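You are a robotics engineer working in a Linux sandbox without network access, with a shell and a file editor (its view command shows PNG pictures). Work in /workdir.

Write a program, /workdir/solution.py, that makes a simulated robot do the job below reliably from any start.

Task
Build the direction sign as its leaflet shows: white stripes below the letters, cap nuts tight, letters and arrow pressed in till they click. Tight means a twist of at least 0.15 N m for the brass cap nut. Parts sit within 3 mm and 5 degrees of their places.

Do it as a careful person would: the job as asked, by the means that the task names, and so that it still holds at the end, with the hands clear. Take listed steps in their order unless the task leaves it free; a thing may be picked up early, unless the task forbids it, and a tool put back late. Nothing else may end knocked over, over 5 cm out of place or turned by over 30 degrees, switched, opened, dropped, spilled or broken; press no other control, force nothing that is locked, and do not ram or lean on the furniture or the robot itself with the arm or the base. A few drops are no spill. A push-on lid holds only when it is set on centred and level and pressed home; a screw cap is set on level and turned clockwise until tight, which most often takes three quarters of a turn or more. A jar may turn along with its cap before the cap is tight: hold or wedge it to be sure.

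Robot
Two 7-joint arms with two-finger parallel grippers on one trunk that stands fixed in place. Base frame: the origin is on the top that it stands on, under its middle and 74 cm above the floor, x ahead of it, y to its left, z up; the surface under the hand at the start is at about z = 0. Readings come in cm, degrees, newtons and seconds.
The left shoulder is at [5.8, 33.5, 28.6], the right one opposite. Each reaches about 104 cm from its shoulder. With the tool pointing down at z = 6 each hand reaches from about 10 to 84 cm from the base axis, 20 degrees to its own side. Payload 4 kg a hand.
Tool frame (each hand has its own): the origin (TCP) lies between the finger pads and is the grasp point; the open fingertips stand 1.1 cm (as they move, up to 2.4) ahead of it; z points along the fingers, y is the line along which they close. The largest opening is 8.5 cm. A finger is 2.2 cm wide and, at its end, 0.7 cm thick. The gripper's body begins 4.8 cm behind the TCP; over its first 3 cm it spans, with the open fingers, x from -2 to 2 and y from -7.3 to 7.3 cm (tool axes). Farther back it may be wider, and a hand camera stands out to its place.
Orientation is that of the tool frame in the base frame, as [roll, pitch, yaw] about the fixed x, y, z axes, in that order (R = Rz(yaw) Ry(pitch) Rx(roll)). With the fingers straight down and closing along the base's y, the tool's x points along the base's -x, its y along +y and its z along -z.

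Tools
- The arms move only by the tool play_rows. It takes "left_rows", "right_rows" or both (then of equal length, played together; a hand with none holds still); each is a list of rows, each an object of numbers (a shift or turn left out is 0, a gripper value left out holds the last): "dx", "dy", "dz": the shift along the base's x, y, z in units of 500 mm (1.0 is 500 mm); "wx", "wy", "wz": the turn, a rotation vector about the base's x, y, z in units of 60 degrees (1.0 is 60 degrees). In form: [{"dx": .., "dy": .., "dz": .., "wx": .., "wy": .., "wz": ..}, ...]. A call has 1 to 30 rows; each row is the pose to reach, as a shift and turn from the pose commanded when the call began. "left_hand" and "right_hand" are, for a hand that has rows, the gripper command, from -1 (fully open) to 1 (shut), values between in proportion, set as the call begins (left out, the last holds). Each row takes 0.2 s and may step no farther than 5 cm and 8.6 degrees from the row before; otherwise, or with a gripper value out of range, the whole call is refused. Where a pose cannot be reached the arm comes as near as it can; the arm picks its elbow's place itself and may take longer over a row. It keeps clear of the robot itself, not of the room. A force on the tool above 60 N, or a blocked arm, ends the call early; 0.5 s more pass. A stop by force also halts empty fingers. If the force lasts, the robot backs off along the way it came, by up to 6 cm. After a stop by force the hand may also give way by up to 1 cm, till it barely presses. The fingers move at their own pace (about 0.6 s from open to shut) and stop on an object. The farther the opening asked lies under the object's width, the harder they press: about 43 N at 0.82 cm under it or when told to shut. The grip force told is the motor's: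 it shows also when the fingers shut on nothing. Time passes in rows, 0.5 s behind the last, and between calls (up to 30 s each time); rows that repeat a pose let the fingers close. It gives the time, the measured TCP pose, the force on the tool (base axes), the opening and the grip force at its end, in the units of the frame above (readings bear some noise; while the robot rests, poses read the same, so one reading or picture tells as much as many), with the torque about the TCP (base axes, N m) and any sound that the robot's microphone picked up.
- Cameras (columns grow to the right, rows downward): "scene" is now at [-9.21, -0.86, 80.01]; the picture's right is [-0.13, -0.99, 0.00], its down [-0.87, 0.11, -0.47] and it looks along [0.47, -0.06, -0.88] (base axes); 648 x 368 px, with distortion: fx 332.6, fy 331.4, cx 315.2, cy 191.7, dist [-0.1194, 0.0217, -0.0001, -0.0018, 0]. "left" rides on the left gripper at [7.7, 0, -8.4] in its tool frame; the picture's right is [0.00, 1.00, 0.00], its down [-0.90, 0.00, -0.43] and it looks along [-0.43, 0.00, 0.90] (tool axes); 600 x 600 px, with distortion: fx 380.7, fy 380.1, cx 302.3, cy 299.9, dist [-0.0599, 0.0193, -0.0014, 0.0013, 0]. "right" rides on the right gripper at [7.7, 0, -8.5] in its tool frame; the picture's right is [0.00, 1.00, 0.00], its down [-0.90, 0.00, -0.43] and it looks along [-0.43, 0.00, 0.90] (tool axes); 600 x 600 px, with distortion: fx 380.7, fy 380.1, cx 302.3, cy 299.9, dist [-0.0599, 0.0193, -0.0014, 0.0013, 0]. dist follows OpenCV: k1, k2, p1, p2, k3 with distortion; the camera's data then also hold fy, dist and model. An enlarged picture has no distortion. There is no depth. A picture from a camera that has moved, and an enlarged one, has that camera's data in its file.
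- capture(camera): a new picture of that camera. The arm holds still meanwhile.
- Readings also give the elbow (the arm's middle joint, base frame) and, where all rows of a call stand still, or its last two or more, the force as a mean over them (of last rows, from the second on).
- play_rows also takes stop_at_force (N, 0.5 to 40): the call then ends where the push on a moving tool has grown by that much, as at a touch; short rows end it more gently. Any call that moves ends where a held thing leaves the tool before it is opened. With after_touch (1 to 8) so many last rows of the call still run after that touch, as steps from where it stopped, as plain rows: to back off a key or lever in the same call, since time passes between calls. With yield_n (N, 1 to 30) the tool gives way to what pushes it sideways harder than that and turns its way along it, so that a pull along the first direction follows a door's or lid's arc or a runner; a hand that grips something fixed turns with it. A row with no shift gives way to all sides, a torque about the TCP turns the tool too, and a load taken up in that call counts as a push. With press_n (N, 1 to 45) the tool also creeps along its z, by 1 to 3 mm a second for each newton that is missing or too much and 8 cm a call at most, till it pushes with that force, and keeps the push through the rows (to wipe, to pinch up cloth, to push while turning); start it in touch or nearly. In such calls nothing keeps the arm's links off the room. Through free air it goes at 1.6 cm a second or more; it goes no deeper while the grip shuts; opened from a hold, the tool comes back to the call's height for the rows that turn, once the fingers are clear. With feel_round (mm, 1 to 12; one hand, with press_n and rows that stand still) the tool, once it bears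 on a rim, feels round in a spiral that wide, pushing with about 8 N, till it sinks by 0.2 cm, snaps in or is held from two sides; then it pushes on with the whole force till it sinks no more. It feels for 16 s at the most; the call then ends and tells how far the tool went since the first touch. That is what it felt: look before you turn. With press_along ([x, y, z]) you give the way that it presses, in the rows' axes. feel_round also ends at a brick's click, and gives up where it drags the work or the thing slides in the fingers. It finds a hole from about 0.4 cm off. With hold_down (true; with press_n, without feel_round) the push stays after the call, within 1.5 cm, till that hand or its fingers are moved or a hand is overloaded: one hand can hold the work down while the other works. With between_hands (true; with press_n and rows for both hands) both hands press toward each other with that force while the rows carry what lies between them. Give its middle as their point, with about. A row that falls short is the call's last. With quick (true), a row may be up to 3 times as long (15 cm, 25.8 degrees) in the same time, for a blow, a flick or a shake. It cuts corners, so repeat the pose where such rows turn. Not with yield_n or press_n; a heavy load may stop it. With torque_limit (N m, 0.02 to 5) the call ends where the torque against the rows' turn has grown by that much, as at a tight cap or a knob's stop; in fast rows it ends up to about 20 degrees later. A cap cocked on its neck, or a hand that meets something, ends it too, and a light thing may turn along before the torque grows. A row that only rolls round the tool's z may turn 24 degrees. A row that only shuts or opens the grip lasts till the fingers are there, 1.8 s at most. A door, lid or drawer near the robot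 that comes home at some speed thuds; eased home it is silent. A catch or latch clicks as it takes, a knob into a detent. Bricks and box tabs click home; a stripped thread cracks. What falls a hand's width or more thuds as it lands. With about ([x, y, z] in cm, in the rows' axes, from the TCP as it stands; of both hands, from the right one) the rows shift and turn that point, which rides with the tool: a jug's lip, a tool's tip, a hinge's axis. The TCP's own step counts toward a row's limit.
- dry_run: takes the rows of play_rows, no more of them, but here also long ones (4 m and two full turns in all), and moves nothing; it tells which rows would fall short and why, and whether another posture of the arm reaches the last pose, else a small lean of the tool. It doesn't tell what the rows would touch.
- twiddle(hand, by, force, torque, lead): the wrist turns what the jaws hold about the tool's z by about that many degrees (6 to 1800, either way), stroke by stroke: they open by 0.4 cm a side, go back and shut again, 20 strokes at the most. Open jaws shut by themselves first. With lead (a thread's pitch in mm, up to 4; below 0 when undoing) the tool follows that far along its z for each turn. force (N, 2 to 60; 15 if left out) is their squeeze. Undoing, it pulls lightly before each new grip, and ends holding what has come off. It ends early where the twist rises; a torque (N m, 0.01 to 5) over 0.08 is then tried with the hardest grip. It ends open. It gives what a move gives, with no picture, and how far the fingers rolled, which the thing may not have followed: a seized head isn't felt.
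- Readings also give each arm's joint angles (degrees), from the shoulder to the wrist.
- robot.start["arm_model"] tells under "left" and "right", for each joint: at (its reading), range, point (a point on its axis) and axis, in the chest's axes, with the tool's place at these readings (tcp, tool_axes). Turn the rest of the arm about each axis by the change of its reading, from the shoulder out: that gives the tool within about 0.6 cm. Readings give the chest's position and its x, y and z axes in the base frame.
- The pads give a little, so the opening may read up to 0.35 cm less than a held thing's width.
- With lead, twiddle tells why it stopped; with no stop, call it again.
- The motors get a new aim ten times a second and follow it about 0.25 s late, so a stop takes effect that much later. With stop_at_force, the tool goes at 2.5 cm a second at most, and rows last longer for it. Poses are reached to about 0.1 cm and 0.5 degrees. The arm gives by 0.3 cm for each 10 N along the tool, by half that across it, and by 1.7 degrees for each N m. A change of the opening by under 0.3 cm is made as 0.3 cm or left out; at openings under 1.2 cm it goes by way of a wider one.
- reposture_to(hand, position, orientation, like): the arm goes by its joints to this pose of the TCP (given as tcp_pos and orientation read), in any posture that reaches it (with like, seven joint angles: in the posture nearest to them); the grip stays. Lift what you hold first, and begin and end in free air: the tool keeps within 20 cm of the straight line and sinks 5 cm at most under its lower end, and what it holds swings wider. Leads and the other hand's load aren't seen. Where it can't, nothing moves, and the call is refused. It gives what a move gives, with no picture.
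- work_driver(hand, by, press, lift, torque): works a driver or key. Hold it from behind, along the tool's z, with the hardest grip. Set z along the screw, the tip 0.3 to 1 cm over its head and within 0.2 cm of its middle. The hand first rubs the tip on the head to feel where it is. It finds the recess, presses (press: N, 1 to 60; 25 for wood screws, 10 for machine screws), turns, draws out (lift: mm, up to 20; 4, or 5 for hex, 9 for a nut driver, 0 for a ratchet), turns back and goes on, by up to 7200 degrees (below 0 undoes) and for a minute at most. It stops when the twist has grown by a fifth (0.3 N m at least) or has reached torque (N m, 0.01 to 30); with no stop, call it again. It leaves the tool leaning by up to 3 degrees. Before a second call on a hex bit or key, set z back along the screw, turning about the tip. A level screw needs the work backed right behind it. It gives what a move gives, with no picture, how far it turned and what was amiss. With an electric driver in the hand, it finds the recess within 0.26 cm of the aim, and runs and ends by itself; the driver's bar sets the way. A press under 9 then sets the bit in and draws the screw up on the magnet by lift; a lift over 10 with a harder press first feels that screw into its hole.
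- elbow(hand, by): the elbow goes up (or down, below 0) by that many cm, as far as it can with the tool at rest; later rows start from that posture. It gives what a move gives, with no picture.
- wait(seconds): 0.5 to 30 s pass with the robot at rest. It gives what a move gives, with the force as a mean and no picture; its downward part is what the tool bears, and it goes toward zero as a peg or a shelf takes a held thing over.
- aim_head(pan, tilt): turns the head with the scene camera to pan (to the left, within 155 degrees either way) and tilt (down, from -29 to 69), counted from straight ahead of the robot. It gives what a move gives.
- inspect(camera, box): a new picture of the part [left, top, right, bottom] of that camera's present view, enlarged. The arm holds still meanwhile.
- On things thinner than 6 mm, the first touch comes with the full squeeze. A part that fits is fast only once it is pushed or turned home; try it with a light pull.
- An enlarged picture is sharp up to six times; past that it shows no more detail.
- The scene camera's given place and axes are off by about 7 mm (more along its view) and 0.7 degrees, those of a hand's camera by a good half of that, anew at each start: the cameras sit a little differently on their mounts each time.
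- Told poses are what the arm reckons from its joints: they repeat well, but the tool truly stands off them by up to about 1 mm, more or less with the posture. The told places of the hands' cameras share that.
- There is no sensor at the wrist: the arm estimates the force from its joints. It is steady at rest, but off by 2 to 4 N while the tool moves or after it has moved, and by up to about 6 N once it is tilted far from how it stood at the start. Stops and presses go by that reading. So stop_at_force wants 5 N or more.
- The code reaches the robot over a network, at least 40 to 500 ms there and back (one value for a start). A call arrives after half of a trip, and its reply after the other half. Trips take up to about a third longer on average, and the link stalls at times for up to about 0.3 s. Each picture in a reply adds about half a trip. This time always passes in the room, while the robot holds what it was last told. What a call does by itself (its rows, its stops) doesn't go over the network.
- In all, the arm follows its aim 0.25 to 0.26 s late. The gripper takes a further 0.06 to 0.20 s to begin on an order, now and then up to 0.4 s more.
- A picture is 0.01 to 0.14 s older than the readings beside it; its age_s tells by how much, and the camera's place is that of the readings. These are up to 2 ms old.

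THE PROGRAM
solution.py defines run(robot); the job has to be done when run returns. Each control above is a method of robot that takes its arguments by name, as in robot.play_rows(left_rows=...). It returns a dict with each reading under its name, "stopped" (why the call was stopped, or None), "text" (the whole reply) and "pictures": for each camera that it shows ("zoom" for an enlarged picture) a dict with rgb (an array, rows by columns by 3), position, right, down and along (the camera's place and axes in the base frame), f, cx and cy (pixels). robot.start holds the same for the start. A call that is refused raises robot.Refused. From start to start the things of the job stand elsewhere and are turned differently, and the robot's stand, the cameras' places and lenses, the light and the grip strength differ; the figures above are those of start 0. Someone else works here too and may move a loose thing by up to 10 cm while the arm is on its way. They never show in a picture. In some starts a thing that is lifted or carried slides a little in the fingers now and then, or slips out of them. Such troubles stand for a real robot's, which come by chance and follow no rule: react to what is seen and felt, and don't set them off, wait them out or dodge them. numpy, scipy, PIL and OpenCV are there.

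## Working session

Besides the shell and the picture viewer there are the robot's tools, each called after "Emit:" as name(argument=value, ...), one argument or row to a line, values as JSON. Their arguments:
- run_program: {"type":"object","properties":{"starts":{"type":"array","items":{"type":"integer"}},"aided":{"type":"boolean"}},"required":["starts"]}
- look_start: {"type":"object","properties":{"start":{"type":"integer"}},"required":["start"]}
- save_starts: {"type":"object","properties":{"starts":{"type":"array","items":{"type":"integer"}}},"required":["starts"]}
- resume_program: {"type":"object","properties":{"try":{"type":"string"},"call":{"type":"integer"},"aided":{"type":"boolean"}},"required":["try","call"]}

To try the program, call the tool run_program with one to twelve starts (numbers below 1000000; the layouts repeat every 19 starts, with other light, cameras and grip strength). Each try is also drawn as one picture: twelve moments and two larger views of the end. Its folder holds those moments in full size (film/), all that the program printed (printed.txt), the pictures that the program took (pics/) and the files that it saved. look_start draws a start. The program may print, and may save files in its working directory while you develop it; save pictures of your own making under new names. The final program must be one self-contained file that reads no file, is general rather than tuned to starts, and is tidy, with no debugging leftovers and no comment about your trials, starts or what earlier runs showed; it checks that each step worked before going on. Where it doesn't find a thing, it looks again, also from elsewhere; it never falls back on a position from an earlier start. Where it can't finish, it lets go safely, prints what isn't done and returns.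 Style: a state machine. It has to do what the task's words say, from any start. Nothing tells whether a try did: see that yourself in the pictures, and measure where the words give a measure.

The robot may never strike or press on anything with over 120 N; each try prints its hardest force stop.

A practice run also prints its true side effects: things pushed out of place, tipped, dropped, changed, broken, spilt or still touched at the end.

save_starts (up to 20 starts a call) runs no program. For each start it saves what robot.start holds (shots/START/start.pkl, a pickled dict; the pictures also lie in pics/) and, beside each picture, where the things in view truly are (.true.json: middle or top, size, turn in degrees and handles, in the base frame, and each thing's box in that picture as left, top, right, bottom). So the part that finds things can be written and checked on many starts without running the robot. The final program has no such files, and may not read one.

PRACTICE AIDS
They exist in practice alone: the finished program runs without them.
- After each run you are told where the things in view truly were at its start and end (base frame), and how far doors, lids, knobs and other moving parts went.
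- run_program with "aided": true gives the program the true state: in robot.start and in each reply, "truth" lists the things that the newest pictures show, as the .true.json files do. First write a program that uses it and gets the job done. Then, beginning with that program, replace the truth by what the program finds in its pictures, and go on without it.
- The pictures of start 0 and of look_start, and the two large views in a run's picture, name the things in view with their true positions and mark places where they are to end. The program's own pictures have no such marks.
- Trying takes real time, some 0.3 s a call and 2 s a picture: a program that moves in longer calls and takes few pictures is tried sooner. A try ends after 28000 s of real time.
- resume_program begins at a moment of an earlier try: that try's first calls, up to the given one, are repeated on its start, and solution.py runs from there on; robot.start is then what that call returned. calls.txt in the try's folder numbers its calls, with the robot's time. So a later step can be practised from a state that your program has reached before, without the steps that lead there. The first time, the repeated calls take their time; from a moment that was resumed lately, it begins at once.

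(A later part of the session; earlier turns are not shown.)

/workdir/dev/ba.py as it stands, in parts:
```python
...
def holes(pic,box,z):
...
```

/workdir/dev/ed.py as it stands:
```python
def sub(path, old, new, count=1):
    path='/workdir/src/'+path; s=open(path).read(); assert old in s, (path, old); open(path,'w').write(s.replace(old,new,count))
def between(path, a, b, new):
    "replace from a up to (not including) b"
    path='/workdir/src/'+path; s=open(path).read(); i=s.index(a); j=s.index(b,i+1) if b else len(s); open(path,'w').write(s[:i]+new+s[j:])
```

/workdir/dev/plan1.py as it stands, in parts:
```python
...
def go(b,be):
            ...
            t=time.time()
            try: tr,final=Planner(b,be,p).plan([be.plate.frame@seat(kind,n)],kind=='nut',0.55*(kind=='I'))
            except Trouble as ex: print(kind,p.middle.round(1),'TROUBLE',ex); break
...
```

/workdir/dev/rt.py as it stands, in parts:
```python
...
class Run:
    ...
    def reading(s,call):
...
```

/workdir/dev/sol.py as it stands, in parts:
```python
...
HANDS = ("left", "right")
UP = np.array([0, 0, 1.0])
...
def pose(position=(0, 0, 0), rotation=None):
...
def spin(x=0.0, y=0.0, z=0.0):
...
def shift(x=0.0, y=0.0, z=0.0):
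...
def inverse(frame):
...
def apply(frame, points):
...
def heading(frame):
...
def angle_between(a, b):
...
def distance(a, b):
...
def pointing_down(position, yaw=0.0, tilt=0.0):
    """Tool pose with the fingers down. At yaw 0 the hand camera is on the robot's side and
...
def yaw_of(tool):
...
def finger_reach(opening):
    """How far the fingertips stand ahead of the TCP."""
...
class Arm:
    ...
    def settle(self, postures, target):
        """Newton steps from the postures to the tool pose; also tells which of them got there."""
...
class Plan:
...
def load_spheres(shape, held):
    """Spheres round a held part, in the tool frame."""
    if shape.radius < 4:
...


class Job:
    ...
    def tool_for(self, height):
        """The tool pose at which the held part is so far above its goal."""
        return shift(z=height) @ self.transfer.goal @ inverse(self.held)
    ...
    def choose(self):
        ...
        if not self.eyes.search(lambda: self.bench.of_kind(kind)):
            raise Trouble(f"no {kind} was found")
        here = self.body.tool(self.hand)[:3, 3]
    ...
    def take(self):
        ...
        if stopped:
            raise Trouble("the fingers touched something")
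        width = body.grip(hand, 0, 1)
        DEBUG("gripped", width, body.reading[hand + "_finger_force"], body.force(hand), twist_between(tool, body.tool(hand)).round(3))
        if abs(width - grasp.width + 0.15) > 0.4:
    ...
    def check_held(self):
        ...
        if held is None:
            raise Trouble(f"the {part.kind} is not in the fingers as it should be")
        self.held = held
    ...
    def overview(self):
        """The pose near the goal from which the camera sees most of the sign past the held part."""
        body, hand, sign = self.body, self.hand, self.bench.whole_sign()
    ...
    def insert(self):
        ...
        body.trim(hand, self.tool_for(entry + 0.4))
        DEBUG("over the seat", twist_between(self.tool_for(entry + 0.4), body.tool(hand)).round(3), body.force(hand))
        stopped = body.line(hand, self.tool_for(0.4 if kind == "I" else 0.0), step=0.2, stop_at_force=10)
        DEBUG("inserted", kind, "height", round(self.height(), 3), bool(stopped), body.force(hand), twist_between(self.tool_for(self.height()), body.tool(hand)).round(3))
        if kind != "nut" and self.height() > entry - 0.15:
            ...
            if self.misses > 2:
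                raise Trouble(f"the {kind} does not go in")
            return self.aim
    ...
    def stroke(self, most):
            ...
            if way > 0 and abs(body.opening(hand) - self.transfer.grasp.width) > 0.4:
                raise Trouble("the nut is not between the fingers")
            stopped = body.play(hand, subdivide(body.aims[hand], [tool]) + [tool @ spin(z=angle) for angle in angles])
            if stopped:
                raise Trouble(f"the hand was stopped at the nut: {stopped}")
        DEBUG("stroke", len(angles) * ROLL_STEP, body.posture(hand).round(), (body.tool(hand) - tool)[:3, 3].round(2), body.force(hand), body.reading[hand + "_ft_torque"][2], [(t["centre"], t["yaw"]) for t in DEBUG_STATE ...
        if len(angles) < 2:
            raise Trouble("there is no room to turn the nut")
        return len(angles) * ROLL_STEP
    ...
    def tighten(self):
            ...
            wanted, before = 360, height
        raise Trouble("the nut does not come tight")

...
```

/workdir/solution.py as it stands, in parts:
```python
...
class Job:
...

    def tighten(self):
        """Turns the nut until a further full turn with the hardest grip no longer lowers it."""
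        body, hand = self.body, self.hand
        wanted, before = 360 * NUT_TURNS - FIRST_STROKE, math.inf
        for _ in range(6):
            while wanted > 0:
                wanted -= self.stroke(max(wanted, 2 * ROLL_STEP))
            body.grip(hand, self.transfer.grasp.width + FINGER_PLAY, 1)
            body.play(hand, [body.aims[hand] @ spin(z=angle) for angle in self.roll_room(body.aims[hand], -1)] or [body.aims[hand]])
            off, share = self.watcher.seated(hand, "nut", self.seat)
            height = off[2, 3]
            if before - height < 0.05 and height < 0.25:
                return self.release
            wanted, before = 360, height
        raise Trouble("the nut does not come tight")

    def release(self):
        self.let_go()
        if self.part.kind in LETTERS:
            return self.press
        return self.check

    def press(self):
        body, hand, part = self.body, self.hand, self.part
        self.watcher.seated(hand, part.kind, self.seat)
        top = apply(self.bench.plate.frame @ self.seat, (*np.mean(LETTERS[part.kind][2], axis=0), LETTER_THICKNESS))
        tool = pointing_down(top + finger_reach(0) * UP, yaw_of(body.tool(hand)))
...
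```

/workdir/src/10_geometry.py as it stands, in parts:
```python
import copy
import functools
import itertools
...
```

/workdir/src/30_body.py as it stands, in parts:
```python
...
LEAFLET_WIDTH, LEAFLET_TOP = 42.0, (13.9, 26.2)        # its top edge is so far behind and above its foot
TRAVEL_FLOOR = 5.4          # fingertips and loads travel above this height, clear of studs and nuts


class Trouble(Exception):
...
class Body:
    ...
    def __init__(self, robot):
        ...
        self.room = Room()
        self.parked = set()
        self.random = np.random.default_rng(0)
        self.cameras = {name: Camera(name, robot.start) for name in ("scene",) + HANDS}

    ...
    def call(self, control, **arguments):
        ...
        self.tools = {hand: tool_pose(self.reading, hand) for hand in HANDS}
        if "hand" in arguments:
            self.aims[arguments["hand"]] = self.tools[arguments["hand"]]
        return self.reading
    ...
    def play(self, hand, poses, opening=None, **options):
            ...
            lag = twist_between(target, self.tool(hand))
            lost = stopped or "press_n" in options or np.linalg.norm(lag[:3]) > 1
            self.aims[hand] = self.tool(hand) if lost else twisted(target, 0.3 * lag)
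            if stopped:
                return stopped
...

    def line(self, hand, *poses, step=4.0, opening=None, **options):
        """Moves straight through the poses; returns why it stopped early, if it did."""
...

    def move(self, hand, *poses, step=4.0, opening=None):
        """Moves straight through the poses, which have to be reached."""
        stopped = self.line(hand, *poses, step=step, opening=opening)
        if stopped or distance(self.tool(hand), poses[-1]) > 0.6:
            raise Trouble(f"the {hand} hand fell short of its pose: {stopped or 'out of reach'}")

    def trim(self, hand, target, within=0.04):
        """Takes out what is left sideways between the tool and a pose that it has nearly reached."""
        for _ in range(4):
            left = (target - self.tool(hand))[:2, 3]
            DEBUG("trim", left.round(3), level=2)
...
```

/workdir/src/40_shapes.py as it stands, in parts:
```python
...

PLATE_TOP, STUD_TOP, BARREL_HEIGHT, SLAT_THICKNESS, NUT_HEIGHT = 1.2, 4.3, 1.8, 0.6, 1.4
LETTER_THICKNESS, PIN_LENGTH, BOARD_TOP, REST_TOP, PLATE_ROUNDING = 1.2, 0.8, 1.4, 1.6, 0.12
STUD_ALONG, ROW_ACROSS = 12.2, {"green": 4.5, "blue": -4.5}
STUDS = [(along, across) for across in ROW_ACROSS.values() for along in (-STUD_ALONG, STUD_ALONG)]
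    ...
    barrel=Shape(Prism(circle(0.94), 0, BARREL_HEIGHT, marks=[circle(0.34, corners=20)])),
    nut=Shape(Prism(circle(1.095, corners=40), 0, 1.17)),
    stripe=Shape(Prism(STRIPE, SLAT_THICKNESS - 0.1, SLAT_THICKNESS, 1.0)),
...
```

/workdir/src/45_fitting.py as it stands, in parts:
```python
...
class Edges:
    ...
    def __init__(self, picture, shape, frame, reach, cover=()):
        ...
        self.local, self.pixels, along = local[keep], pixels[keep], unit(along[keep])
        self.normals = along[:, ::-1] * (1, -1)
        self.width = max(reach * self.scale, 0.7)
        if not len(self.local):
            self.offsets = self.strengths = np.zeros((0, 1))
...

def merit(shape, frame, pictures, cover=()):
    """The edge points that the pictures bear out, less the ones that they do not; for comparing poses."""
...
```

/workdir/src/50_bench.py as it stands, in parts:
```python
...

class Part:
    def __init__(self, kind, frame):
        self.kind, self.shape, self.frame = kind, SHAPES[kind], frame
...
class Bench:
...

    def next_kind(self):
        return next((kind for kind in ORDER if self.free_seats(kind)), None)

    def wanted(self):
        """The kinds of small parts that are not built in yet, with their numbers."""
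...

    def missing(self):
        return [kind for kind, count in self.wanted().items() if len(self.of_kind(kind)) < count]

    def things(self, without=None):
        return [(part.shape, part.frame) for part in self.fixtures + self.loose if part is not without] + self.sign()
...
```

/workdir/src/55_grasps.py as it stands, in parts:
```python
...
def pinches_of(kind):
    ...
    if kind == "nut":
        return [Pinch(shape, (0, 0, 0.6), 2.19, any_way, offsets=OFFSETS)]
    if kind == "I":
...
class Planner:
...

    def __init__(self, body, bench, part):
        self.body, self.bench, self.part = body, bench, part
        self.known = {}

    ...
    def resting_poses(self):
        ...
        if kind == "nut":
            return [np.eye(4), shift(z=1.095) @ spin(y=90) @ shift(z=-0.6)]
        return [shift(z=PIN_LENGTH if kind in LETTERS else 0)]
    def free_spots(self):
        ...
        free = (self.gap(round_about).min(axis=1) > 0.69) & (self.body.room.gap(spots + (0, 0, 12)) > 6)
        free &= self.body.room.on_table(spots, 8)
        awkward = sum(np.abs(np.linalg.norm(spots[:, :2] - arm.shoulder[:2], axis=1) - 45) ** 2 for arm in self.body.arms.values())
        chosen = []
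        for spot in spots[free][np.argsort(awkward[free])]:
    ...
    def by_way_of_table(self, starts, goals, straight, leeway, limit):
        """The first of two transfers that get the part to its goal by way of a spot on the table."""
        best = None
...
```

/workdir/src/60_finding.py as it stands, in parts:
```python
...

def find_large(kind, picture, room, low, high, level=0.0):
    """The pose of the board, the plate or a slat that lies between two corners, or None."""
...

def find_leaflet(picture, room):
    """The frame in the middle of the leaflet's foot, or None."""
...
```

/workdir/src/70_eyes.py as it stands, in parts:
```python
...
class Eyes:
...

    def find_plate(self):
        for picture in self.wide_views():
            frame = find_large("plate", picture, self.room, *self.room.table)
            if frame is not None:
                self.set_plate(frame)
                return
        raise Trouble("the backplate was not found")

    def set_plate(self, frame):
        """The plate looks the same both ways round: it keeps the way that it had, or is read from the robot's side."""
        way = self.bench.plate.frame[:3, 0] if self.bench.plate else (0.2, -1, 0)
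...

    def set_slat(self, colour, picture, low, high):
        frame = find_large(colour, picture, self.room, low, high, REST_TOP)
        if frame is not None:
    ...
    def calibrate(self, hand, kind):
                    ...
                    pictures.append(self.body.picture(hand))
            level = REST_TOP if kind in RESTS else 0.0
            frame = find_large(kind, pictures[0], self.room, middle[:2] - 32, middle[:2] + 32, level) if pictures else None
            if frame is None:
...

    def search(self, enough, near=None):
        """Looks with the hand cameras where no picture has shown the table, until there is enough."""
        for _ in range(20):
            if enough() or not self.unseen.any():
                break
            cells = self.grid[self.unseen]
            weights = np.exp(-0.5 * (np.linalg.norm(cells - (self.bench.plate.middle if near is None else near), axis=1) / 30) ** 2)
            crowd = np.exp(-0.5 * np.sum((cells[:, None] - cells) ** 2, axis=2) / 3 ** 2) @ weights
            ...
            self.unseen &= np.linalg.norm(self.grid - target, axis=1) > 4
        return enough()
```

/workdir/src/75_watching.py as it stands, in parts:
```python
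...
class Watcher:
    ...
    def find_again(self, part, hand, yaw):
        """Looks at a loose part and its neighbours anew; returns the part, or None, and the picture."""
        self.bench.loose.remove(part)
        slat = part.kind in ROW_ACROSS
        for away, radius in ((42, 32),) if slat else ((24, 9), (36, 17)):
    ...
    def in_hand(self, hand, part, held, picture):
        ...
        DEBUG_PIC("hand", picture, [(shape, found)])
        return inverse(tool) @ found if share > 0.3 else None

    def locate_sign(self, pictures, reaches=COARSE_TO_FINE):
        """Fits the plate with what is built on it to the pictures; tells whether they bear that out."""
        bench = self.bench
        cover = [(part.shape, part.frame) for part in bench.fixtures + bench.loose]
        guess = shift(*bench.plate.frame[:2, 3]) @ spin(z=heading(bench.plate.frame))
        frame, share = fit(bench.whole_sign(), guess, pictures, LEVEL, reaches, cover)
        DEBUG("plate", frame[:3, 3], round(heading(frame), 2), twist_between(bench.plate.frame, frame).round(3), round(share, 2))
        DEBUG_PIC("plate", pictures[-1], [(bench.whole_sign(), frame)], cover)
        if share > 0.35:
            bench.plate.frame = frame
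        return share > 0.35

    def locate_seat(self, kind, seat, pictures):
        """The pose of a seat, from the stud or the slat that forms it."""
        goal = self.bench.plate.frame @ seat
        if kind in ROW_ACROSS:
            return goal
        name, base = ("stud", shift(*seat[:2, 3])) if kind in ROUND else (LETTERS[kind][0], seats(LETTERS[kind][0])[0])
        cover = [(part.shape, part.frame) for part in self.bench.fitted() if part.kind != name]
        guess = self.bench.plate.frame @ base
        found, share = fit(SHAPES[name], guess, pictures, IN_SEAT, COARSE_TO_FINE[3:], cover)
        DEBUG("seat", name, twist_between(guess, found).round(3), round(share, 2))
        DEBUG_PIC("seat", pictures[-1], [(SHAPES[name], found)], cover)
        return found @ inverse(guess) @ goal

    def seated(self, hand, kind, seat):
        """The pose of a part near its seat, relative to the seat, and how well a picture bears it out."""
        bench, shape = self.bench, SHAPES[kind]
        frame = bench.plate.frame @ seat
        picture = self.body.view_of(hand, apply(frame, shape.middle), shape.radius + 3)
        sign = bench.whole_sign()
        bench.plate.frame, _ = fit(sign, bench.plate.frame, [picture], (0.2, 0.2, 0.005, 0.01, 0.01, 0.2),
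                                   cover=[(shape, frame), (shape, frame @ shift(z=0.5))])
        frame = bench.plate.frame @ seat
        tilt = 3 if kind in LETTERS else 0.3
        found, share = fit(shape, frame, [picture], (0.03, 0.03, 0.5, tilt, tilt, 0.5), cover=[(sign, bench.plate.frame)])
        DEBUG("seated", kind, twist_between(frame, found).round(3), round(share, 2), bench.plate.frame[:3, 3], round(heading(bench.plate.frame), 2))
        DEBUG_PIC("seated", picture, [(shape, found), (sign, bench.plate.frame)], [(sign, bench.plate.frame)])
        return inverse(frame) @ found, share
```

```bash
cd /workdir/dev && python3 - <<'E'
from ed import *
# ---- body
sub('30_body.py','''        self.parked = set()
''','''        self.parked = set()
        self.clicks = 0
''')
sub('30_body.py','''        if "hand" in arguments:
''','''        self.clicks += any(sound in str(self.reading.get("heard")) for sound in ("snap", "click"))
        if "hand" in arguments:
''')
sub('30_body.py','''            lost = stopped or "press_n" in options or np.linalg.norm(lag[:3]) > 1
            self.aims[hand] = self.tool(hand) if lost else twisted(target, 0.3 * lag)
''','''            if "press_n" in options:
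                self.aims[hand] = pose(-ARM_GIVE * self.force(hand)[2] * UP) @ self.tool(hand)
            elif stopped or np.linalg.norm(lag[:3]) > 2.5:
                self.aims[hand] = self.tool(hand)
            else:
                self.aims[hand] = twisted(target, 0.3 * lag)
''')
between('30_body.py','    def move(self','    def trim(','''    def move(self, hand, *poses, step=4.0, opening=None):
        """Moves straight through the poses, which have to be reached."""
        stopped = self.line(hand, *poses, step=step, opening=opening)
        if not stopped and distance(self.tool(hand), poses[-1]) > 0.4:
            self.aims[hand] = self.tool(hand)
            stopped = self.line(hand, poses[-1], step=step)
        if stopped or distance(self.tool(hand), poses[-1]) > 0.6:
            raise Trouble(f"the {hand} hand fell short of its pose: {stopped or 'out of reach'}")

''')
sub('30_body.py','''clear of studs and nuts
''','''clear of studs and nuts
ARM_GIVE = 0.037            # cm for each newton along the tool
''')
# ---- fitting
sub('45_fitting.py','''        self.normals = along[:, ::-1] * (1, -1)
''','''        self.normals = along[:, ::-1] * (1, -1)
        self.lengthwise = np.abs(directions[keep, 0]) > 0.9
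''')
sub('45_fitting.py','def merit(','''def firm_support(shape, frame, pictures, cover=()):
    """The support of the edges along a long shape or that of the others, whichever is less."""
    edges = [Edges(picture, shape, frame, 0.04, cover) for picture in pictures]
    sure = np.concatenate([found.match(frame)[2] for found in edges])
    lengthwise = np.concatenate([found.lengthwise for found in edges])
    return min(sure[group].sum() / max(group.sum(), 12) for group in (lengthwise, ~lengthwise))


def merit(''')
# ---- bench
sub('50_bench.py','''class Part:
''','''def in_place(kind, off):
    """Whether a part that is so far off its seat is on its studs or in its holes."""
    return np.linalg.norm(off[:2, 3]) < 0.25 and -0.4 < off[2, 3] < (0.85 if kind == "nut" else 0.5) and angle_between(off[:3, 2], UP) < 6


class Part:
''')
between('50_bench.py','    def next_kind(','    def wanted(','''    def seat_of(self, part):
        """The free seat that a loose part is in, or None."""
        for seat in self.free_seats(part.kind):
            for frame in equivalents(part.kind, part.frame):
                off = inverse(self.plate.frame @ seat) @ frame
                if in_place(part.kind, off) and abs(heading(off)) < 20:
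                    return seat
        return None

    def to_do(self):
        return [kind for kind in ORDER if self.free_seats(kind)]

''')
between('50_bench.py','    def missing(','    def things(','')
# ---- planner
sub('55_grasps.py','''    def __init__(self, body, bench, part):
        self.body, self.bench, self.part = body, bench, part
''','''    def __init__(self, body, bench, part, hidden):
        self.body, self.bench, self.part = body, bench, part
        self.hidden = hidden        # points of the table that no picture has shown
''')
sub('55_grasps.py','''        free &= self.body.room.on_table(spots, 8)
''','''        free &= self.body.room.on_table(spots, 8)
        free &= (np.linalg.norm(spots[:, None, :2] - self.hidden[:, :2], axis=2) > 3).all(axis=1)
''')
# ---- finding
between('60_finding.py','def find_large(','def find_leaflet','''def find_large(kind, picture, room, low, high, bearing=()):
    """The pose of the board, the plate or a slat that lies between two corners, or None.
    It may bear things of other kinds."""
    shape, slat = SHAPES[kind], kind in ROW_ACROSS
    plan = Plan(picture, low, high, REST_TOP * slat + shape.top, 2.5)
    table = table_cells(plan, room)
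    if not table.any():
        return None
    evidence = np.max([likeness(name, *plan.unlike(table)) for name in (kind, *bearing)], axis=0)
    yaws = (0,) if kind == "board" else range(-180, 0, 3)
    score, frame = best_patch(plan, evidence, *(shape.high - shape.low)[:2], yaws)
    DEBUG("large", kind, round(score, 2))
    if score < 0.5:
        return None
    ways = [shift(z=REST_TOP * slat) @ frame @ spin(z=yaw) for yaw in (0, 180)[:1 + slat]]
    found, share = max((fit(shape, way, [picture], LEVEL, (0.4, 0.3, 0.2, 0.1, 0.05)) for way in ways), key=lambda way: way[1])
    if slat and share < 0.6:        # it may have left its rests and lie at any height and slant
        for way, level in itertools.product(ways, (0, 1.5, 3, 4.5)):
            ray = way[:3, 3] - picture.eye
            other, better = fit(shape, pose(ray * (level - REST_TOP) / ray[2]) @ way, [picture], (3, 3, 1, 5, 5, 5),
                                (0.8, 0.6, 0.4, 0.3, 0.2, 0.1, 0.05))
            if better > share + 0.1:
                found, share = other, better - 0.1
    DEBUG("large fit", kind, found[:3, 3].round(1), round(heading(found)), round(angle_between(found[:3, 2], UP), 1), round(share, 2))
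    return found


''')
# ---- eyes
between('70_eyes.py','    def find_plate(','    def set_plate','''    def find_plate(self):
        slats = [part.kind for part in self.bench.built if part.kind in ROW_ACROSS]
        for picture in self.wide_views():
            frame = find_large("plate", picture, self.room, *self.room.table, slats)
            if frame is not None:
                self.set_plate(frame)
                return
        raise Trouble("the backplate was not found")

''')
sub('70_eyes.py','low, high, REST_TOP)','low, high)')
sub('70_eyes.py','''            level = REST_TOP if kind in RESTS else 0.0
''','')
sub('70_eyes.py','middle[:2] + 32, level)','middle[:2] + 32)')
sub('70_eyes.py','''    def search(self, enough, near=None):
        """Looks with the hand cameras where no picture has shown the table, until there is enough."""
        for _ in range(20):
''','''    def hunt(self, kind):
        """The loose parts of a kind. If none is known, looks where no picture has shown the table, then over the
        whole table from the head, and at last everywhere from close by."""
        if not self.search(kind):
            self.survey()
            if not self.search(kind):
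                self.unseen[:] = True
                self.search(kind)
        return self.bench.of_kind(kind)

    def search(self, kind):
        """Looks with the hand cameras at the unseen places until a part of the kind is found."""
        for _ in range(40):
''')
sub('70_eyes.py','if enough() or not self.unseen.any():','if self.bench.of_kind(kind) or not self.unseen.any():')
sub('70_eyes.py','(self.bench.plate.middle if near is None else near)','self.bench.plate.middle')
sub('70_eyes.py','        return enough()','        return self.bench.of_kind(kind)')
# ---- watcher
sub('75_watching.py','''        self.bench.loose.remove(part)
''','''        self.bench.loose = [other for other in self.bench.loose if other is not part]
''')
sub('75_watching.py','return inverse(tool) @ found if share > 0.3 else None','return inverse(tool) @ found if share > 0.5 else None')
between('75_watching.py','    def locate_sign(','    def locate_seat','''    def locate_sign(self, pictures, reaches=COARSE_TO_FINE):
        """Fits the plate with what is built on it to the pictures; tells whether they bear that out."""
        bench, sign = self.bench, self.bench.whole_sign()
        cover = [(part.shape, part.frame) for part in bench.fixtures + bench.loose]
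        guess = shift(*bench.plate.frame[:2, 3]) @ spin(z=heading(bench.plate.frame))
        frame, share = fit(sign, guess, pictures, LEVEL, reaches, cover)
        firm = firm_support(sign, frame, pictures, cover)
        DEBUG("plate", frame[:3, 3], round(heading(frame), 2), twist_between(bench.plate.frame, frame).round(3), round(share, 2), round(firm, 2))
        DEBUG_PIC("plate", pictures[-1], [(sign, frame)], cover)
        if firm > 0.35:
            bench.plate.frame = frame
        return firm > 0.35

    def find_sign(self, hand):
        """Finds the sign from above; if it has been moved, from the head first. Returns the hand that looked."""
        for _ in range(2):
            hand = self.view_from_above(self.bench.plate.middle, 34, hand, yaw_of(self.body.tool(hand)))
            picture = self.body.picture(hand)
            if self.locate_sign([picture], (0.8, 0.6, 0.4) + COARSE_TO_FINE):
                return hand, picture
            self.eyes.find_plate()
        raise Trouble("the sign does not look as it should")

''')
between('75_watching.py','    def seated(',None,'''    def seated(self, hand, kind, seat):
        """How high a part stands above its seat, or None if the hand camera does not show it in place."""
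        bench, shape = self.bench, SHAPES[kind]
        frame = bench.plate.frame @ seat
        picture = self.body.view_of(hand, apply(frame, shape.middle), shape.radius + 3)
        sign, cover = bench.whole_sign(), [(shape, frame), (shape, frame @ shift(z=0.5))]
        plate, share = fit(sign, bench.plate.frame, [picture], (0.2, 0.2, 0.005, 0.01, 0.01, 0.2), cover=cover)
        if share > 0.35:
            bench.plate.frame = plate
        frame = bench.plate.frame @ seat
        tilt, cover = 3 if kind in LETTERS else 0.3, [(sign, bench.plate.frame)]
        fits = [fit(shape, frame @ shift(z=height), [picture], (0.03, 0.03, 0.5, tilt, tilt, 0.5), COARSE_TO_FINE[1:], cover)
                for height in (0, 0.3, 0.6)]
        found, share = max(fits, key=lambda way: merit(shape, way[0], [picture], cover))
        off = inverse(frame) @ found
        DEBUG("seated", kind, twist_between(frame, found).round(3), round(share, 2), bench.plate.frame[:3, 3], round(heading(bench.plate.frame), 2))
        DEBUG_PIC("seated", picture, [(shape, found), (sign, bench.plate.frame)], cover)
        return off[2, 3] if share > 0.5 and in_place(kind, off) else None
''')
E
cat > ../src/80_job.py <<'E'

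# ---------------------------------------------------------------- the job

NUT_TURNS, NUT_PITCH, ROLL_STEP = 6, 0.1, 22.5
PRESS_FORCE = 45
MOST_TROUBLES, SPARE_TRIES = 30, 8


def load_spheres(shape, held):
    """Spheres round a held part, in the tool frame."""
    if shape.radius < 4:
        return np.array([(*apply(held, shape.middle), shape.radius)])
    return np.array([(*apply(held, (x, y, 0.3)), 2.0) for x in np.linspace(-12.6, 12.6, 10) for y in (-1.5, 1.5)])


class Job:
    """A state machine: each state is a method that returns the next one, or raises Trouble."""

    def __init__(self, robot):
        self.body, self.bench = Body(robot), Bench()
        self.eyes = Eyes(self.body, self.bench)
        self.watcher = Watcher(self.eyes)
        self.hand = HANDS[0]
        self.ready = False
        self.troubles = 0
        self.tries = dict.fromkeys(ORDER, 0)
        self.faults = []
        self.begin(None)

    def begin(self, part):
        """Forgets all about the last part."""
        self.part = part
        self.transfer = self.first_view = None
        self.seat = None            # where the part is going, relative to the plate
        self.held = None            # its pose in the tool frame while the fingers have it
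        self.placed = False         # it has been let go at its seat
        self.fast = False           # it has been turned tight or pressed home
        self.misses = self.efforts = self.body.clicks = 0

    def run(self, state):
        while state:
            DEBUG_STEP(self, state)
            try:
                state = state()
            except (Trouble, np.linalg.LinAlgError) as trouble:
                DEBUG("TROUBLE", trouble, self.body.tool(self.hand)[:3, 3].round(1), self.body.opening(self.hand))
                print(f"{state.__name__}: {str(trouble)[:100]}")
                self.troubles += 1
                if self.troubles > MOST_TROUBLES + 4:
                    break
                state = self.recover
        self.report()

    def report(self):
        faults = self.faults + [f"{len(self.bench.free_seats(kind))} {kind} not built in" for kind in self.bench.to_do()]
        print("Not done: " + "; ".join(faults) if faults else "The sign is built.")

    def tool_for(self, height):
        """The tool pose at which the held part is so far above its goal."""
        return shift(z=height) @ self.transfer.goal @ inverse(self.held)

    def height(self):
        return (self.body.tool(self.hand) - self.tool_for(0))[2, 3]

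    def plan(self):
        kind, plate = self.part.kind, self.bench.plate.frame
        planner = Planner(self.body, self.bench, self.part, self.eyes.grid[self.eyes.unseen])
        self.transfer, final = planner.plan([plate @ seat for seat in self.bench.free_seats(kind)], kind == "nut", 0.55 * (kind == "I"))
        self.hand = self.transfer.hand
        self.seat = min(self.bench.free_seats(kind), key=lambda seat: distance(plate @ seat, self.transfer.goal)) if final else None
        DEBUG("plan", kind, self.part.middle.round(1), self.hand, "final" if final else "by way of", self.transfer.goal[:3, 3].round(1), "cost", round(self.transfer.cost, 1), "grasp", self.transfer.grasp.width, self.transfer.grasp.angle, self.transfer.grasp.offset, self.transfer.grasp.depth, round(self.transfer.grasp.quality, 2))

    # ---- finding and taking a part

    def set_up(self):
        self.eyes.set_up()
        self.ready = True
        return self.choose

    def choose(self):
        """Picks the next part in the leaflet's order. A letter that cannot be done is left out."""
        self.begin(None)
        tired = [kind for kind in self.bench.to_do() if self.tries[kind] > SPARE_TRIES + 2 * KIT.get(kind, 1)]
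        kind = next((kind for kind in self.bench.to_do() if not (kind in LETTERS and kind in tired)), None)
        if kind is None or kind in tired:
            return self.review
        self.tries[kind] += 1
        parts = self.eyes.hunt(kind)
        if not parts:
            self.tries[kind] += SPARE_TRIES
            raise Trouble(f"no {kind} was found")
        here = self.body.tool(self.hand)[:3, 3]
        self.begin(min(parts, key=lambda part: (part.failures, np.linalg.norm(part.middle - here))))
        with contextlib.suppress(Trouble):
            self.plan()
        return self.look

    def look(self):
        """Finds the part anew from above and plans its way from where it really lies."""
        yaw = yaw_of(self.transfer.start @ self.transfer.grasp.tool if self.transfer else self.body.tool(self.hand))
        self.part, self.first_view = self.watcher.find_again(self.part, self.hand, yaw)
        if self.part is None:
            return self.choose
        self.seat = self.bench.seat_of(self.part)
        if self.seat is not None:
            self.bench.loose.remove(self.part)
            self.placed = True
            return self.check
        self.plan()
        return self.take

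    def take(self):
        body, hand, part, grasp = self.body, self.hand, self.part, self.transfer.grasp
        tool = self.transfer.start @ grasp.tool
        body.travel(hand, tool @ shift(z=-HOVER), [tool], grasp.width + FINGER_PLAY)
        frame = self.watcher.refine(hand, part, self.transfer.start, self.first_view)
        if frame is None:
            raise Trouble(f"the {part.kind} is not where it was")
        part.frame = self.transfer.start = frame
        depth = grasp.pinch.depths(frame, grasp.angle, lambda points: self.bench.gap(points, part))[grasp.offset]
        grasp = self.transfer.grasp = Grasp(grasp.pinch, grasp.angle, grasp.offset, min(depth, grasp.depth), grasp.flipped)
        tool = frame @ grasp.tool
        body.move(hand, tool @ shift(z=-HOVER), tool @ shift(z=-2.2), step=2)
        if body.line(hand, tool, step=0.5, stop_at_force=10):
            raise Trouble("the fingers touched something")
        body.grip(hand, 0, 1)
        DEBUG("gripped", body.opening(hand), body.reading[hand + "_finger_force"], body.force(hand), twist_between(tool, body.tool(hand)).round(3))
        if not self.holding():
            raise Trouble(f"the fingers missed the {part.kind}")
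        self.bench.loose.remove(part)
        self.hold(inverse(grasp.tool))
        body.rise(hand)
        return self.put_down if self.seat is None else self.aim

    def hold(self, held):
        self.held = held
        self.body.arms[self.hand].load = np.zeros((0, 4)) if held is None else load_spheres(self.part.shape, held)

    def holding(self):
        return abs(self.body.opening(self.hand) - self.transfer.grasp.width + 0.1) < 0.4

    def check_held(self):
        """Finds how the part lies in the fingers; returns the picture."""
        body, hand, part = self.body, self.hand, self.part
        picture = body.view_of(hand, apply(body.tool(hand) @ self.held, part.shape.middle), part.shape.radius + 1.5)
        held = self.watcher.in_hand(hand, part, self.held, picture) if self.holding() else None
        if held is None:
            raise Trouble(f"the {part.kind} is not in the fingers as it should be")
        self.hold(held)
        return self.with_load(picture)

    def with_load(self, picture):
        picture.cover.append((self.part.shape, self.body.tool(self.hand) @ self.held))
        return picture

    def let_go(self):
        body, hand = self.body, self.hand
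        width = max(body.opening(hand), self.transfer.grasp.width if self.transfer else 0)
        body.grip(hand, width + FINGER_PLAY, 2)
        self.hold(None)
        body.move(hand, body.tool(hand) @ shift(z=-HOVER), step=1.5)

    def set_down(self, tool):
        """Lowers the part to a tool pose, or till it touches, and leaves it there."""
        self.body.line(self.hand, tool, step=0.3, stop_at_force=8)
        self.part.frame = self.body.tool(self.hand) @ self.held
        self.bench.loose.append(self.part)
        self.let_go()
        return self.choose

    def put_down(self):
        """Puts the part on the table, from where it can be taken in a better way."""
        self.body.travel(self.hand, self.tool_for(3), [self.tool_for(0)])
        self.check_held()
        self.body.move(self.hand, self.tool_for(2))
        return self.set_down(self.tool_for(0))

    # ---- building it in

    def overview(self):
        """The pose near the goal from which the camera sees most of the sign past the held part."""
        body, hand, sign = self.body, self.hand, self.bench.whole_sign()
        over = self.tool_for(entry_depth(self.part.kind))
        asides = [(6, side, 4) for side in (-8, 8)] if self.part.kind in ROW_ACROSS else []
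        options = []
        for x, y, z in asides + [(0, 0, 8)]:
            tool = shift(z=z) @ over @ shift(x, y)
            posture, _ = body.reach(hand, [tool, over], TRAVEL_FLOOR)
            if posture is not None:
                view = body.foreseen(hand, tool, posture)
                points = apply(self.bench.plate.frame, sign.edges_seen_from(apply(inverse(self.bench.plate.frame), view.eye))[0])
                options.append((view.shows(points, [(self.part.shape, tool @ self.held)]).sum(), tool))
        return max(options, key=lambda option: option[0], default=(0, shift(z=3) @ over))[1]

    def aim(self):
        """Finds the held part and its seat in the same pictures."""
        body, hand, kind = self.body, self.hand, self.part.kind
        body.travel(hand, self.overview(), [self.tool_for(entry_depth(kind) + 2), self.tool_for(0)])
        self.check_held()
        far = self.with_load(body.picture(hand))
        if not self.watcher.locate_sign([far], (0.6, 0.4) + COARSE_TO_FINE):
            return self.follow_sign
        self.set_goal(self.bench.plate.frame @ self.seat)
        body.move(hand, self.tool_for(entry_depth(kind) + 2))
        body.grip(hand, None, 2)
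        close = self.check_held()
        near = self.with_load(body.picture(hand))
        if not self.watcher.locate_sign([far, near], COARSE_TO_FINE[2:]):
            return self.follow_sign
        self.set_goal(self.watcher.locate_seat(kind, self.seat, [near, close]))
        return self.insert

    def set_goal(self, seat):
        """Of the ways in which the part fits its seat, it keeps the one that was planned."""
        self.transfer.goal = min(equivalents(self.part.kind, seat), key=lambda frame: np.linalg.norm(twist_between(frame, self.transfer.goal)[3:]))

    def follow_sign(self):
        """The sign is not where it was: finds it again from the head."""
        self.misses += 1
        self.eyes.find_plate()
        if self.misses > 2:
            raise Trouble("the sign does not look as it should")
        self.set_goal(self.bench.plate.frame @ self.seat)
        return self.aim

    def insert(self):
        body, hand, kind = self.body, self.hand, self.part.kind
        entry = entry_depth(kind)
        body.move(hand, self.tool_for(entry + 0.4), step=1)
        body.trim(hand, self.tool_for(entry + 0.4))
        DEBUG("over the seat", twist_between(self.tool_for(entry + 0.4), body.tool(hand)).round(3), body.force(hand))
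        lowest = 0.4 if kind == "I" else 0.15 if kind in LETTERS else 0.0
        stopped = body.line(hand, self.tool_for(lowest), step=0.2, stop_at_force=10)
        DEBUG("inserted", kind, "height", round(self.height(), 3), bool(stopped), body.force(hand), twist_between(self.tool_for(self.height()), body.tool(hand)).round(3))
        if not self.holding():
            raise Trouble(f"the {kind} has left the fingers")
        if self.height() < (entry + 0.15 if kind == "nut" else entry - 0.2):
            return self.start_thread if kind == "nut" else self.release
        self.misses += 1
        if self.misses > 3:
            raise Trouble(f"the {kind} does not go in")
        return self.feel if self.misses > 1 and kind != "nut" else self.aim

    def feel(self):
        """Feels round for the holes with a light push."""
        body, hand, kind = self.body, self.hand, self.part.kind
        body.play(hand, [body.aims[hand]] * 2, press_n=9, feel_round=3, press_along=[0, 0, -1])
        DEBUG("felt", round(self.height(), 3), body.force(hand), twist_between(self.tool_for(self.height()), body.tool(hand)).round(3))
        if not self.holding() or self.height() > entry_depth(kind) - 0.3:
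            return self.aim
        body.line(hand, shift(z=-max(self.height() - 0.4, 0)) @ body.tool(hand), step=0.2, stop_at_force=10)
        return self.release

    def release(self):
        self.placed = True
        self.let_go()
        return self.check

    def check(self):
        """Looks whether the part is in its seat, and has it made fast if it still has to be."""
        kind, seat = self.part.kind, self.bench.plate.frame @ self.seat
        near = distance(self.body.tool(self.hand), seat) < 12
        height = self.watcher.seated(self.hand, kind, self.seat) if near else None
        if height is None:
            self.hand, _ = self.watcher.find_sign(self.hand)
            seat = self.bench.plate.frame @ self.seat
            self.hand = self.watcher.view_from_above(seat[:3, 3], 20, self.hand, yaw_of(self.body.tool(self.hand)))
            height = self.watcher.seated(self.hand, kind, self.seat)
        if height is None:
            self.part.frame, self.placed = seat, False
            self.watcher.find_again(self.part, self.hand, yaw_of(self.body.tool(self.hand)))
            raise Trouble(f"the {kind} is not in its seat")
        if kind in LETTERS:
            self.fast = self.efforts > 0 and height < 0.1 and (self.body.clicks > 0 or self.efforts > 2)
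        if (kind in LETTERS or kind == "nut") and not self.fast:
            self.efforts += 1
            if self.efforts <= 3:
                return self.press if kind in LETTERS else self.return_to_nut
            if not (kind in LETTERS and self.body.clicks):
                self.faults.append(f"the {kind} is in place but not fast")
        self.bench.built.append(Part(kind, self.seat))
        return self.choose

    # ---- nuts

    def start_thread(self):
        """Turns the nut on its stud with a light push, until it can be let go."""
        body, hand = self.body, self.hand
        tool = body.tool(hand)
        about = pose(apply(tool, self.held[:3, 3]))
        self.placed = True
        self.hold(None)
        if body.line(hand, *(shift(z=-0.15) @ about @ spin(z=-angle) @ inverse(about) @ tool for angle in np.linspace(0, FIRST_STROKE, 18))):
            raise Trouble("the hand was stopped at the nut")
        return functools.partial(self.tighten, about[:3, 3], 360 * NUT_TURNS - FIRST_STROKE)

    def return_to_nut(self):
        """Brings a hand back round a nut that is on its stud."""
        body, seat = self.body, self.bench.plate.frame @ self.seat
        options = []
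        for hand, yaw in itertools.product(HANDS, range(0, 360, 30)):
            tool = pointing_down(self.nut_grip(seat[:3, 3]), yaw)
            _, cost = body.reach(hand, [shift(z=HOVER) @ tool] + [tool @ spin(z=angle) for angle in (0, 45, 90, 135)])
            options.append((cost + (hand != self.hand), hand, tool))
        _, self.hand, tool = min(options, key=lambda option: option[0])
        body.travel(self.hand, shift(z=HOVER) @ tool, [tool], NUT_WIDTH + FINGER_PLAY)
        height = self.watcher.seated(self.hand, "nut", self.seat)
        axis = apply(self.bench.plate.frame, self.seat[:3, 3])
        if height is None or body.line(self.hand, pointing_down(self.nut_grip(axis), yaw_of(tool)), step=0.5, stop_at_force=10):
            raise Trouble("the fingers do not get round the nut")
        return functools.partial(self.tighten, axis, 360 * max(height / NUT_PITCH, 1))

    def nut_grip(self, axis):
        """The TCP's place for turning the nut."""
        return np.r_[axis[:2], (self.bench.plate.frame @ self.seat)[2, 3] + 0.3 + finger_reach(NUT_WIDTH)]

    def roll_room(self, tool, way):
        """The angles through which the hand can roll from a pose where it stands, one for each row."""
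        arm = self.body.arms[self.hand]
        posture, angles = self.body.posture(self.hand), []
        for angle in way * ROLL_STEP * np.arange(1, 12):
            wrist = max(abs(posture[6]), 130)
            (posture,), (reached,) = arm.settle(posture, tool @ spin(z=angle))
            if (not reached or arm.limit_room(posture) < 4 or abs(posture[6]) > wrist
                    or self.body.clearance(self.hand, posture, None, False)[0] < 0.3):
                break
            angles.append(angle)
        return angles

    def roll(self, axis, way, most=360):
        """Rolls the hand about the nut's axis, clockwise with the thread's lead or back; returns by how much."""
        body, hand = self.body, self.hand
        tool = pointing_down(self.nut_grip(axis), yaw_of(body.aims[hand]))
        angles = self.roll_room(tool, way)[:math.ceil(most / ROLL_STEP)]
        rolled = [tool @ spin(z=angle) @ shift(z=max(angle, 0) / 360 * NUT_PITCH) for angle in angles]
        if body.play(hand, subdivide(body.aims[hand], [tool]) + rolled):
            raise Trouble("the hand was stopped at the nut")
        DEBUG("roll", way * len(angles) * ROLL_STEP, body.posture(hand).round(), (body.tool(hand) - tool)[:3, 3].round(2), body.force(hand), body.reading[hand + "_ft_torque"][2], level=2)
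        return len(angles) * ROLL_STEP

    def tighten(self, axis, wanted):
        """Turns the nut with the hardest grip until a further full turn no longer lowers it."""
        body, hand = self.body, self.hand
        before = math.inf
        body.grip(hand, NUT_WIDTH + FINGER_PLAY, 1)
        self.roll(axis, -1)
        for _ in range(6):
            while wanted > 0:
                if abs(body.grip(hand, 0, 1) - NUT_WIDTH) > 0.4:
                    raise Trouble("the nut is not between the fingers")
                turned = self.roll(axis, 1, max(wanted, 2 * ROLL_STEP))
                if turned < 2 * ROLL_STEP:
                    raise Trouble("there is no room to turn the nut")
                wanted -= turned
                body.grip(hand, NUT_WIDTH + FINGER_PLAY, 1)
                self.roll(axis, -1)
            height = self.watcher.seated(hand, "nut", self.seat)
            if height is None:
                raise Trouble("the nut is not on its stud")
            if before - height < NUT_PITCH / 2 and height < 0.25:
                self.fast = True
                return self.release
            wanted, before = 360, height
        raise Trouble("the nut does not come tight")

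    # ---- letters

    def press(self):
        """Presses a letter home with the shut fingertips, between its pins."""
        body, pins = self.body, np.array(LETTERS[self.part.kind][2])
        frame = self.bench.plate.frame @ self.seat
        top = apply(frame, (*pins.mean(axis=0), LETTER_THICKNESS)) + finger_reach(0) * UP
        line = heading(frame) + math.degrees(math.atan2(*(pins[1] - pins[0])[::-1]))
        solid = self.part.shape.prisms[0].across(pins.mean(axis=0)) < 0.1       # else the fingertips have to span the hollow
        yaws = [yaw_of(body.tool(self.hand))] * bool(solid) + [line, line + 180]
        options = []
        for hand, yaw in itertools.product(HANDS, yaws):
            tool = pointing_down(top, yaw)
            _, cost = body.reach(hand, [shift(z=2) @ tool, shift(z=-2) @ tool])
            away = np.linalg.norm(twist_between(body.tool(hand), tool)[3:]) / 60 + 3 * (hand != self.hand)
            options.append((cost + away, hand, tool))
        _, hand, tool = min(options, key=lambda option: option[0])
        self.hand = hand
        body.travel(hand, shift(z=2) @ tool, [tool], 0)
        body.trim(hand, shift(z=2) @ tool, 0.1)
        body.line(hand, tool, step=0.3, stop_at_force=8)
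        DEBUG("touch", (body.tool(hand) - tool)[:3, 3].round(3), body.force(hand))
        if (body.tool(hand) - tool)[2, 3] > 0.6:
            raise Trouble("something lies over the letter")
        body.play(hand, [body.aims[hand]] * 12, press_n=PRESS_FORCE)
        if not body.clicks and self.efforts > 1:
            body.line(hand, shift(z=-0.3) @ body.aims[hand], step=0.05)
        DEBUG("pressed", (body.tool(hand) - tool)[:3, 3].round(3), body.force(hand), body.clicks)
        body.move(hand, shift(z=1) @ tool, step=1)
        body.move(hand, shift(z=HOVER - 1) @ tool, opening=5)
        return self.check

    # ---- when a step has not worked, and the end

    def recover(self):
        """Gets the hand clear, and goes on from what is known."""
        body, hand, part = self.body, self.hand, self.part
        if self.held is not None:
            body.grip(hand, 0, 2)
            if self.holding():
                return self.put_back
            self.hold(None)
            part.frame = shift(*body.tool(hand)[:2, 3])
            self.placed = self.seat is not None and distance(part.frame, self.bench.plate.frame @ self.seat) < 6
            body.rise(hand)
            if not self.placed and self.troubles <= MOST_TROUBLES:
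                self.watcher.find_again(part, hand, yaw_of(body.tool(hand)))
        elif body.raised(hand, body.tool(hand))[2, 3] > body.tool(hand)[2, 3] + 0.1:
            self.let_go()
        if self.troubles > MOST_TROUBLES:
            return self.finish
        if part is not None:
            part.failures += 1
        return self.check if self.placed else self.choose if self.ready else self.set_up

    def put_back(self):
        """Returns the part to where it was taken from; if that has failed, sets it down on the spot."""
        self.efforts += 1
        self.part.failures += 1
        if self.efforts > 2:
            return self.set_down(shift(z=-apply(self.body.tool(self.hand) @ self.held, self.part.shape.corners)[:, 2].min()) @ self.body.tool(self.hand))
        tool = self.transfer.start @ self.transfer.grasp.tool
        self.body.travel(self.hand, self.body.raised(self.hand, tool), [tool])
        return self.set_down(tool)

    def review(self):
        """Looks over the whole sign; a part that does not show in its place is checked from close by."""
        if self.bench.built and self.troubles <= MOST_TROUBLES:
            self.hand, picture = self.watcher.find_sign(self.hand)
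            for part in self.bench.built:
                if part.kind in (*LETTERS, "nut") and not part.doubted and not self.watcher.shows_built(picture, part):
                    self.bench.built.remove(part)
                    self.begin(part)
                    self.seat, self.placed, part.doubted = part.frame, True, True
                    return self.check
        return self.finish

    def finish(self):
        for hand in HANDS:
            self.body.park(hand)
        return None


def run(robot):
    DEBUG; robot = DebugRobot(robot)
    DEBUG; return DEBUG_RUN(robot, None if DEBUG_RESUME else Job(robot))
    job = Job(robot)
    job.run(job.set_up)
E
```

```text
(no output)
```

```bash
cd /workdir/dev && python3 - <<'E'
from ed import *
sub('10_geometry.py','import copy\n','import contextlib\nimport copy\n')
sub('40_shapes.py','STUD_ALONG, ROW','NUT_WIDTH, NUT_TURNS, NUT_PITCH = 2.19, 6, 0.1\nSTUD_ALONG, ROW')
sub('40_shapes.py','PLATE_TOP, STUD_TOP, BARREL_HEIGHT, SLAT_THICKNESS, NUT_HEIGHT = 1.2, 4.3, 1.8, 0.6, 1.4','PLATE_TOP, STUD_TOP, BARREL_HEIGHT, SLAT_THICKNESS = 1.2, 4.3, 1.8, 0.6')
sub('40_shapes.py','circle(1.095, corners=40)','circle(NUT_WIDTH / 2, corners=40)')
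sub('55_grasps.py','(0, 0, 0.6), 2.19,','(0, 0, 0.6), NUT_WIDTH,')
sub('55_grasps.py','shift(z=1.095)','shift(z=NUT_WIDTH / 2)')
sub('80_job.py','NUT_TURNS, NUT_PITCH, ROLL_STEP = 6, 0.1, 22.5\nPRESS_FORCE = 45','ROLL_STEP, PRESS_FORCE = 22.5, 45')
sub('80_job.py','''        return functools.partial(self.tighten, about[:3, 3], 360 * NUT_TURNS - FIRST_STROKE)''','''        self.axis, self.to_turn = about[:3, 3], 360 * NUT_TURNS - FIRST_STROKE
        return self.tighten''')
sub('80_job.py','''        axis = apply(self.bench.plate.frame, self.seat[:3, 3])
        if height is None or body.line(self.hand, pointing_down(self.nut_grip(axis), yaw_of(tool)), step=0.5, stop_at_force=10):
            raise Trouble("the fingers do not get round the nut")
        return functools.partial(self.tighten, axis, 360 * max(height / NUT_PITCH, 1))

    def nut_grip(self, axis):
        """The TCP's place for turning the nut."""
        return np.r_[axis[:2], (self.bench.plate.frame @ self.seat)[2, 3] + 0.3 + finger_reach(NUT_WIDTH)]
''','''        self.axis = apply(self.bench.plate.frame, self.seat[:3, 3])
        if height is None or body.line(self.hand, self.at_nut(yaw_of(tool)), step=0.5, stop_at_force=10):
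            raise Trouble("the fingers do not get round the nut")
        self.to_turn = 360 * max(height / NUT_PITCH, 1)
        return self.tighten

    def at_nut(self, yaw):
        """The tool pose for turning the nut."""
        level = (self.bench.plate.frame @ self.seat)[2, 3] + 0.3 + finger_reach(NUT_WIDTH)
        return pointing_down((*self.axis[:2], level), yaw)
''')
sub('80_job.py','''        body, seat = self.body, self.bench.plate.frame @ self.seat
        options = []''','''        body, options = self.body, []
        self.axis = apply(self.bench.plate.frame, self.seat[:3, 3])''')
sub('80_job.py','pointing_down(self.nut_grip(seat[:3, 3]), yaw)','self.at_nut(yaw)')
sub('80_job.py','def roll(self, axis, way','def roll(self, way')
sub('80_job.py','pointing_down(self.nut_grip(axis), yaw_of(body.aims[hand]))','self.at_nut(yaw_of(body.aims[hand]))')
between('80_job.py','    def tighten(','    # ---- letters','''    def tighten(self):
        """Turns the nut with the hardest grip until a further full turn no longer lowers it."""
        body, hand = self.body, self.hand
        wanted, before = self.to_turn, math.inf
        body.grip(hand, NUT_WIDTH + FINGER_PLAY, 1)
        self.roll(-1)
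        for _ in range(6):
            while wanted > 0:
                if abs(body.grip(hand, 0, 1) - NUT_WIDTH) > 0.4:
                    raise Trouble("the nut is not between the fingers")
                turned = self.roll(1, max(wanted, 2 * ROLL_STEP))
                if turned < 2 * ROLL_STEP:
                    raise Trouble("there is no room to turn the nut")
                wanted -= turned
                body.grip(hand, NUT_WIDTH + FINGER_PLAY, 1)
                self.roll(-1)
            height = self.watcher.seated(hand, "nut", self.seat)
            if height is None:
                raise Trouble("the nut is not on its stud")
            if before - height < NUT_PITCH / 2 and height < 0.25:
                self.fast = True
                return self.release
            wanted, before = 360, height
        raise Trouble("the nut does not come tight")

''')
sub('80_job.py','self.transfer = self.first_view = None','self.transfer = self.first_view = self.axis = None')
sub('80_job.py','self.misses = self.efforts = self.body.clicks = 0','self.misses = self.efforts = self.to_turn = self.body.clicks = 0')
sub('80_job.py','''        self.faults = []
''','''        self.faults, self.reviewed = [], set()
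''')
between('80_job.py','    def let_go(','    def set_down','''    def let_go(self):
        """Opens the fingers if they grip something, and backs off along them."""
        body, hand = self.body, self.hand
        if body.reading[hand + "_finger_force"] > 8 and body.opening(hand) > 0.1:
            body.grip(hand, body.opening(hand) + FINGER_PLAY, 2)
        self.hold(None)
        body.line(hand, body.tool(hand) @ shift(z=-HOVER), step=1.5)

''')
sub('80_job.py','body.grip(hand, None, 2)','body.rest(hand)')
sub('30_body.py','''    def line(self''','''    def rest(self, hand):
        self.play(hand, [self.aims[hand]] * 2)

    def line(self''')
sub('80_job.py','''        self.begin(None)
        tired''','''        self.begin(None)
        if self.troubles > MOST_TROUBLES:
            return self.finish
        tired''')
sub('80_job.py','if not self.placed and self.troubles <= MOST_TROUBLES:','if not self.placed:')
between('80_job.py','    def review(','    def finish','''    def review(self):
        """Looks over the whole sign; a nut or letter that does not show in its place is checked from close by."""
        if self.bench.built:
            self.hand, picture = self.watcher.find_sign(self.hand)
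            for part in self.bench.built:
                key = part.frame.tobytes()
                if part.kind in (*LETTERS, "nut") and key not in self.reviewed and not self.watcher.shows_built(picture, part):
                    self.reviewed.add(key)
                    self.bench.built.remove(part)
                    self.begin(part)
                    self.seat, self.placed, self.fast, self.efforts, self.body.clicks = part.frame, True, True, 1, 1
                    return self.check
        return self.finish

''')
open('/workdir/src/75_watching.py','a').write('''
    def shows_built(self, picture, part):
        """Whether a picture of the whole sign bears out a part that has been built in."""
        frame = self.bench.plate.frame @ part.frame
        cover = [(other.shape, other.frame) for other in self.bench.fitted() if distance(other.frame, frame) > 0.1]
        found, share = fit(part.shape, frame, [picture], (0.05, 0.05, 0.02, 0.3, 0.3, 0.5), COARSE_TO_FINE[2:], cover)
        DEBUG("review", part.kind, twist_between(frame, found).round(2), round(share, 2))
        return share > 0.5 and distance(found, frame) < 0.25
''')
E
cd .. && ./mk.sh && python3 -m pyflakes solution.py 2>&1 | head; free -m; nproc; sed -i 's/Planner(b,be,p)/Planner(b,be,p,np.zeros((0,3)))/' dev/plan1.py
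```

```text
2471 solution.py
python3.13: No module named pyflakes
               total        used        free      shared  buff/cache   available
Mem:            3984         224        3854          13          59        3760
Swap:              0           0           0
2
```

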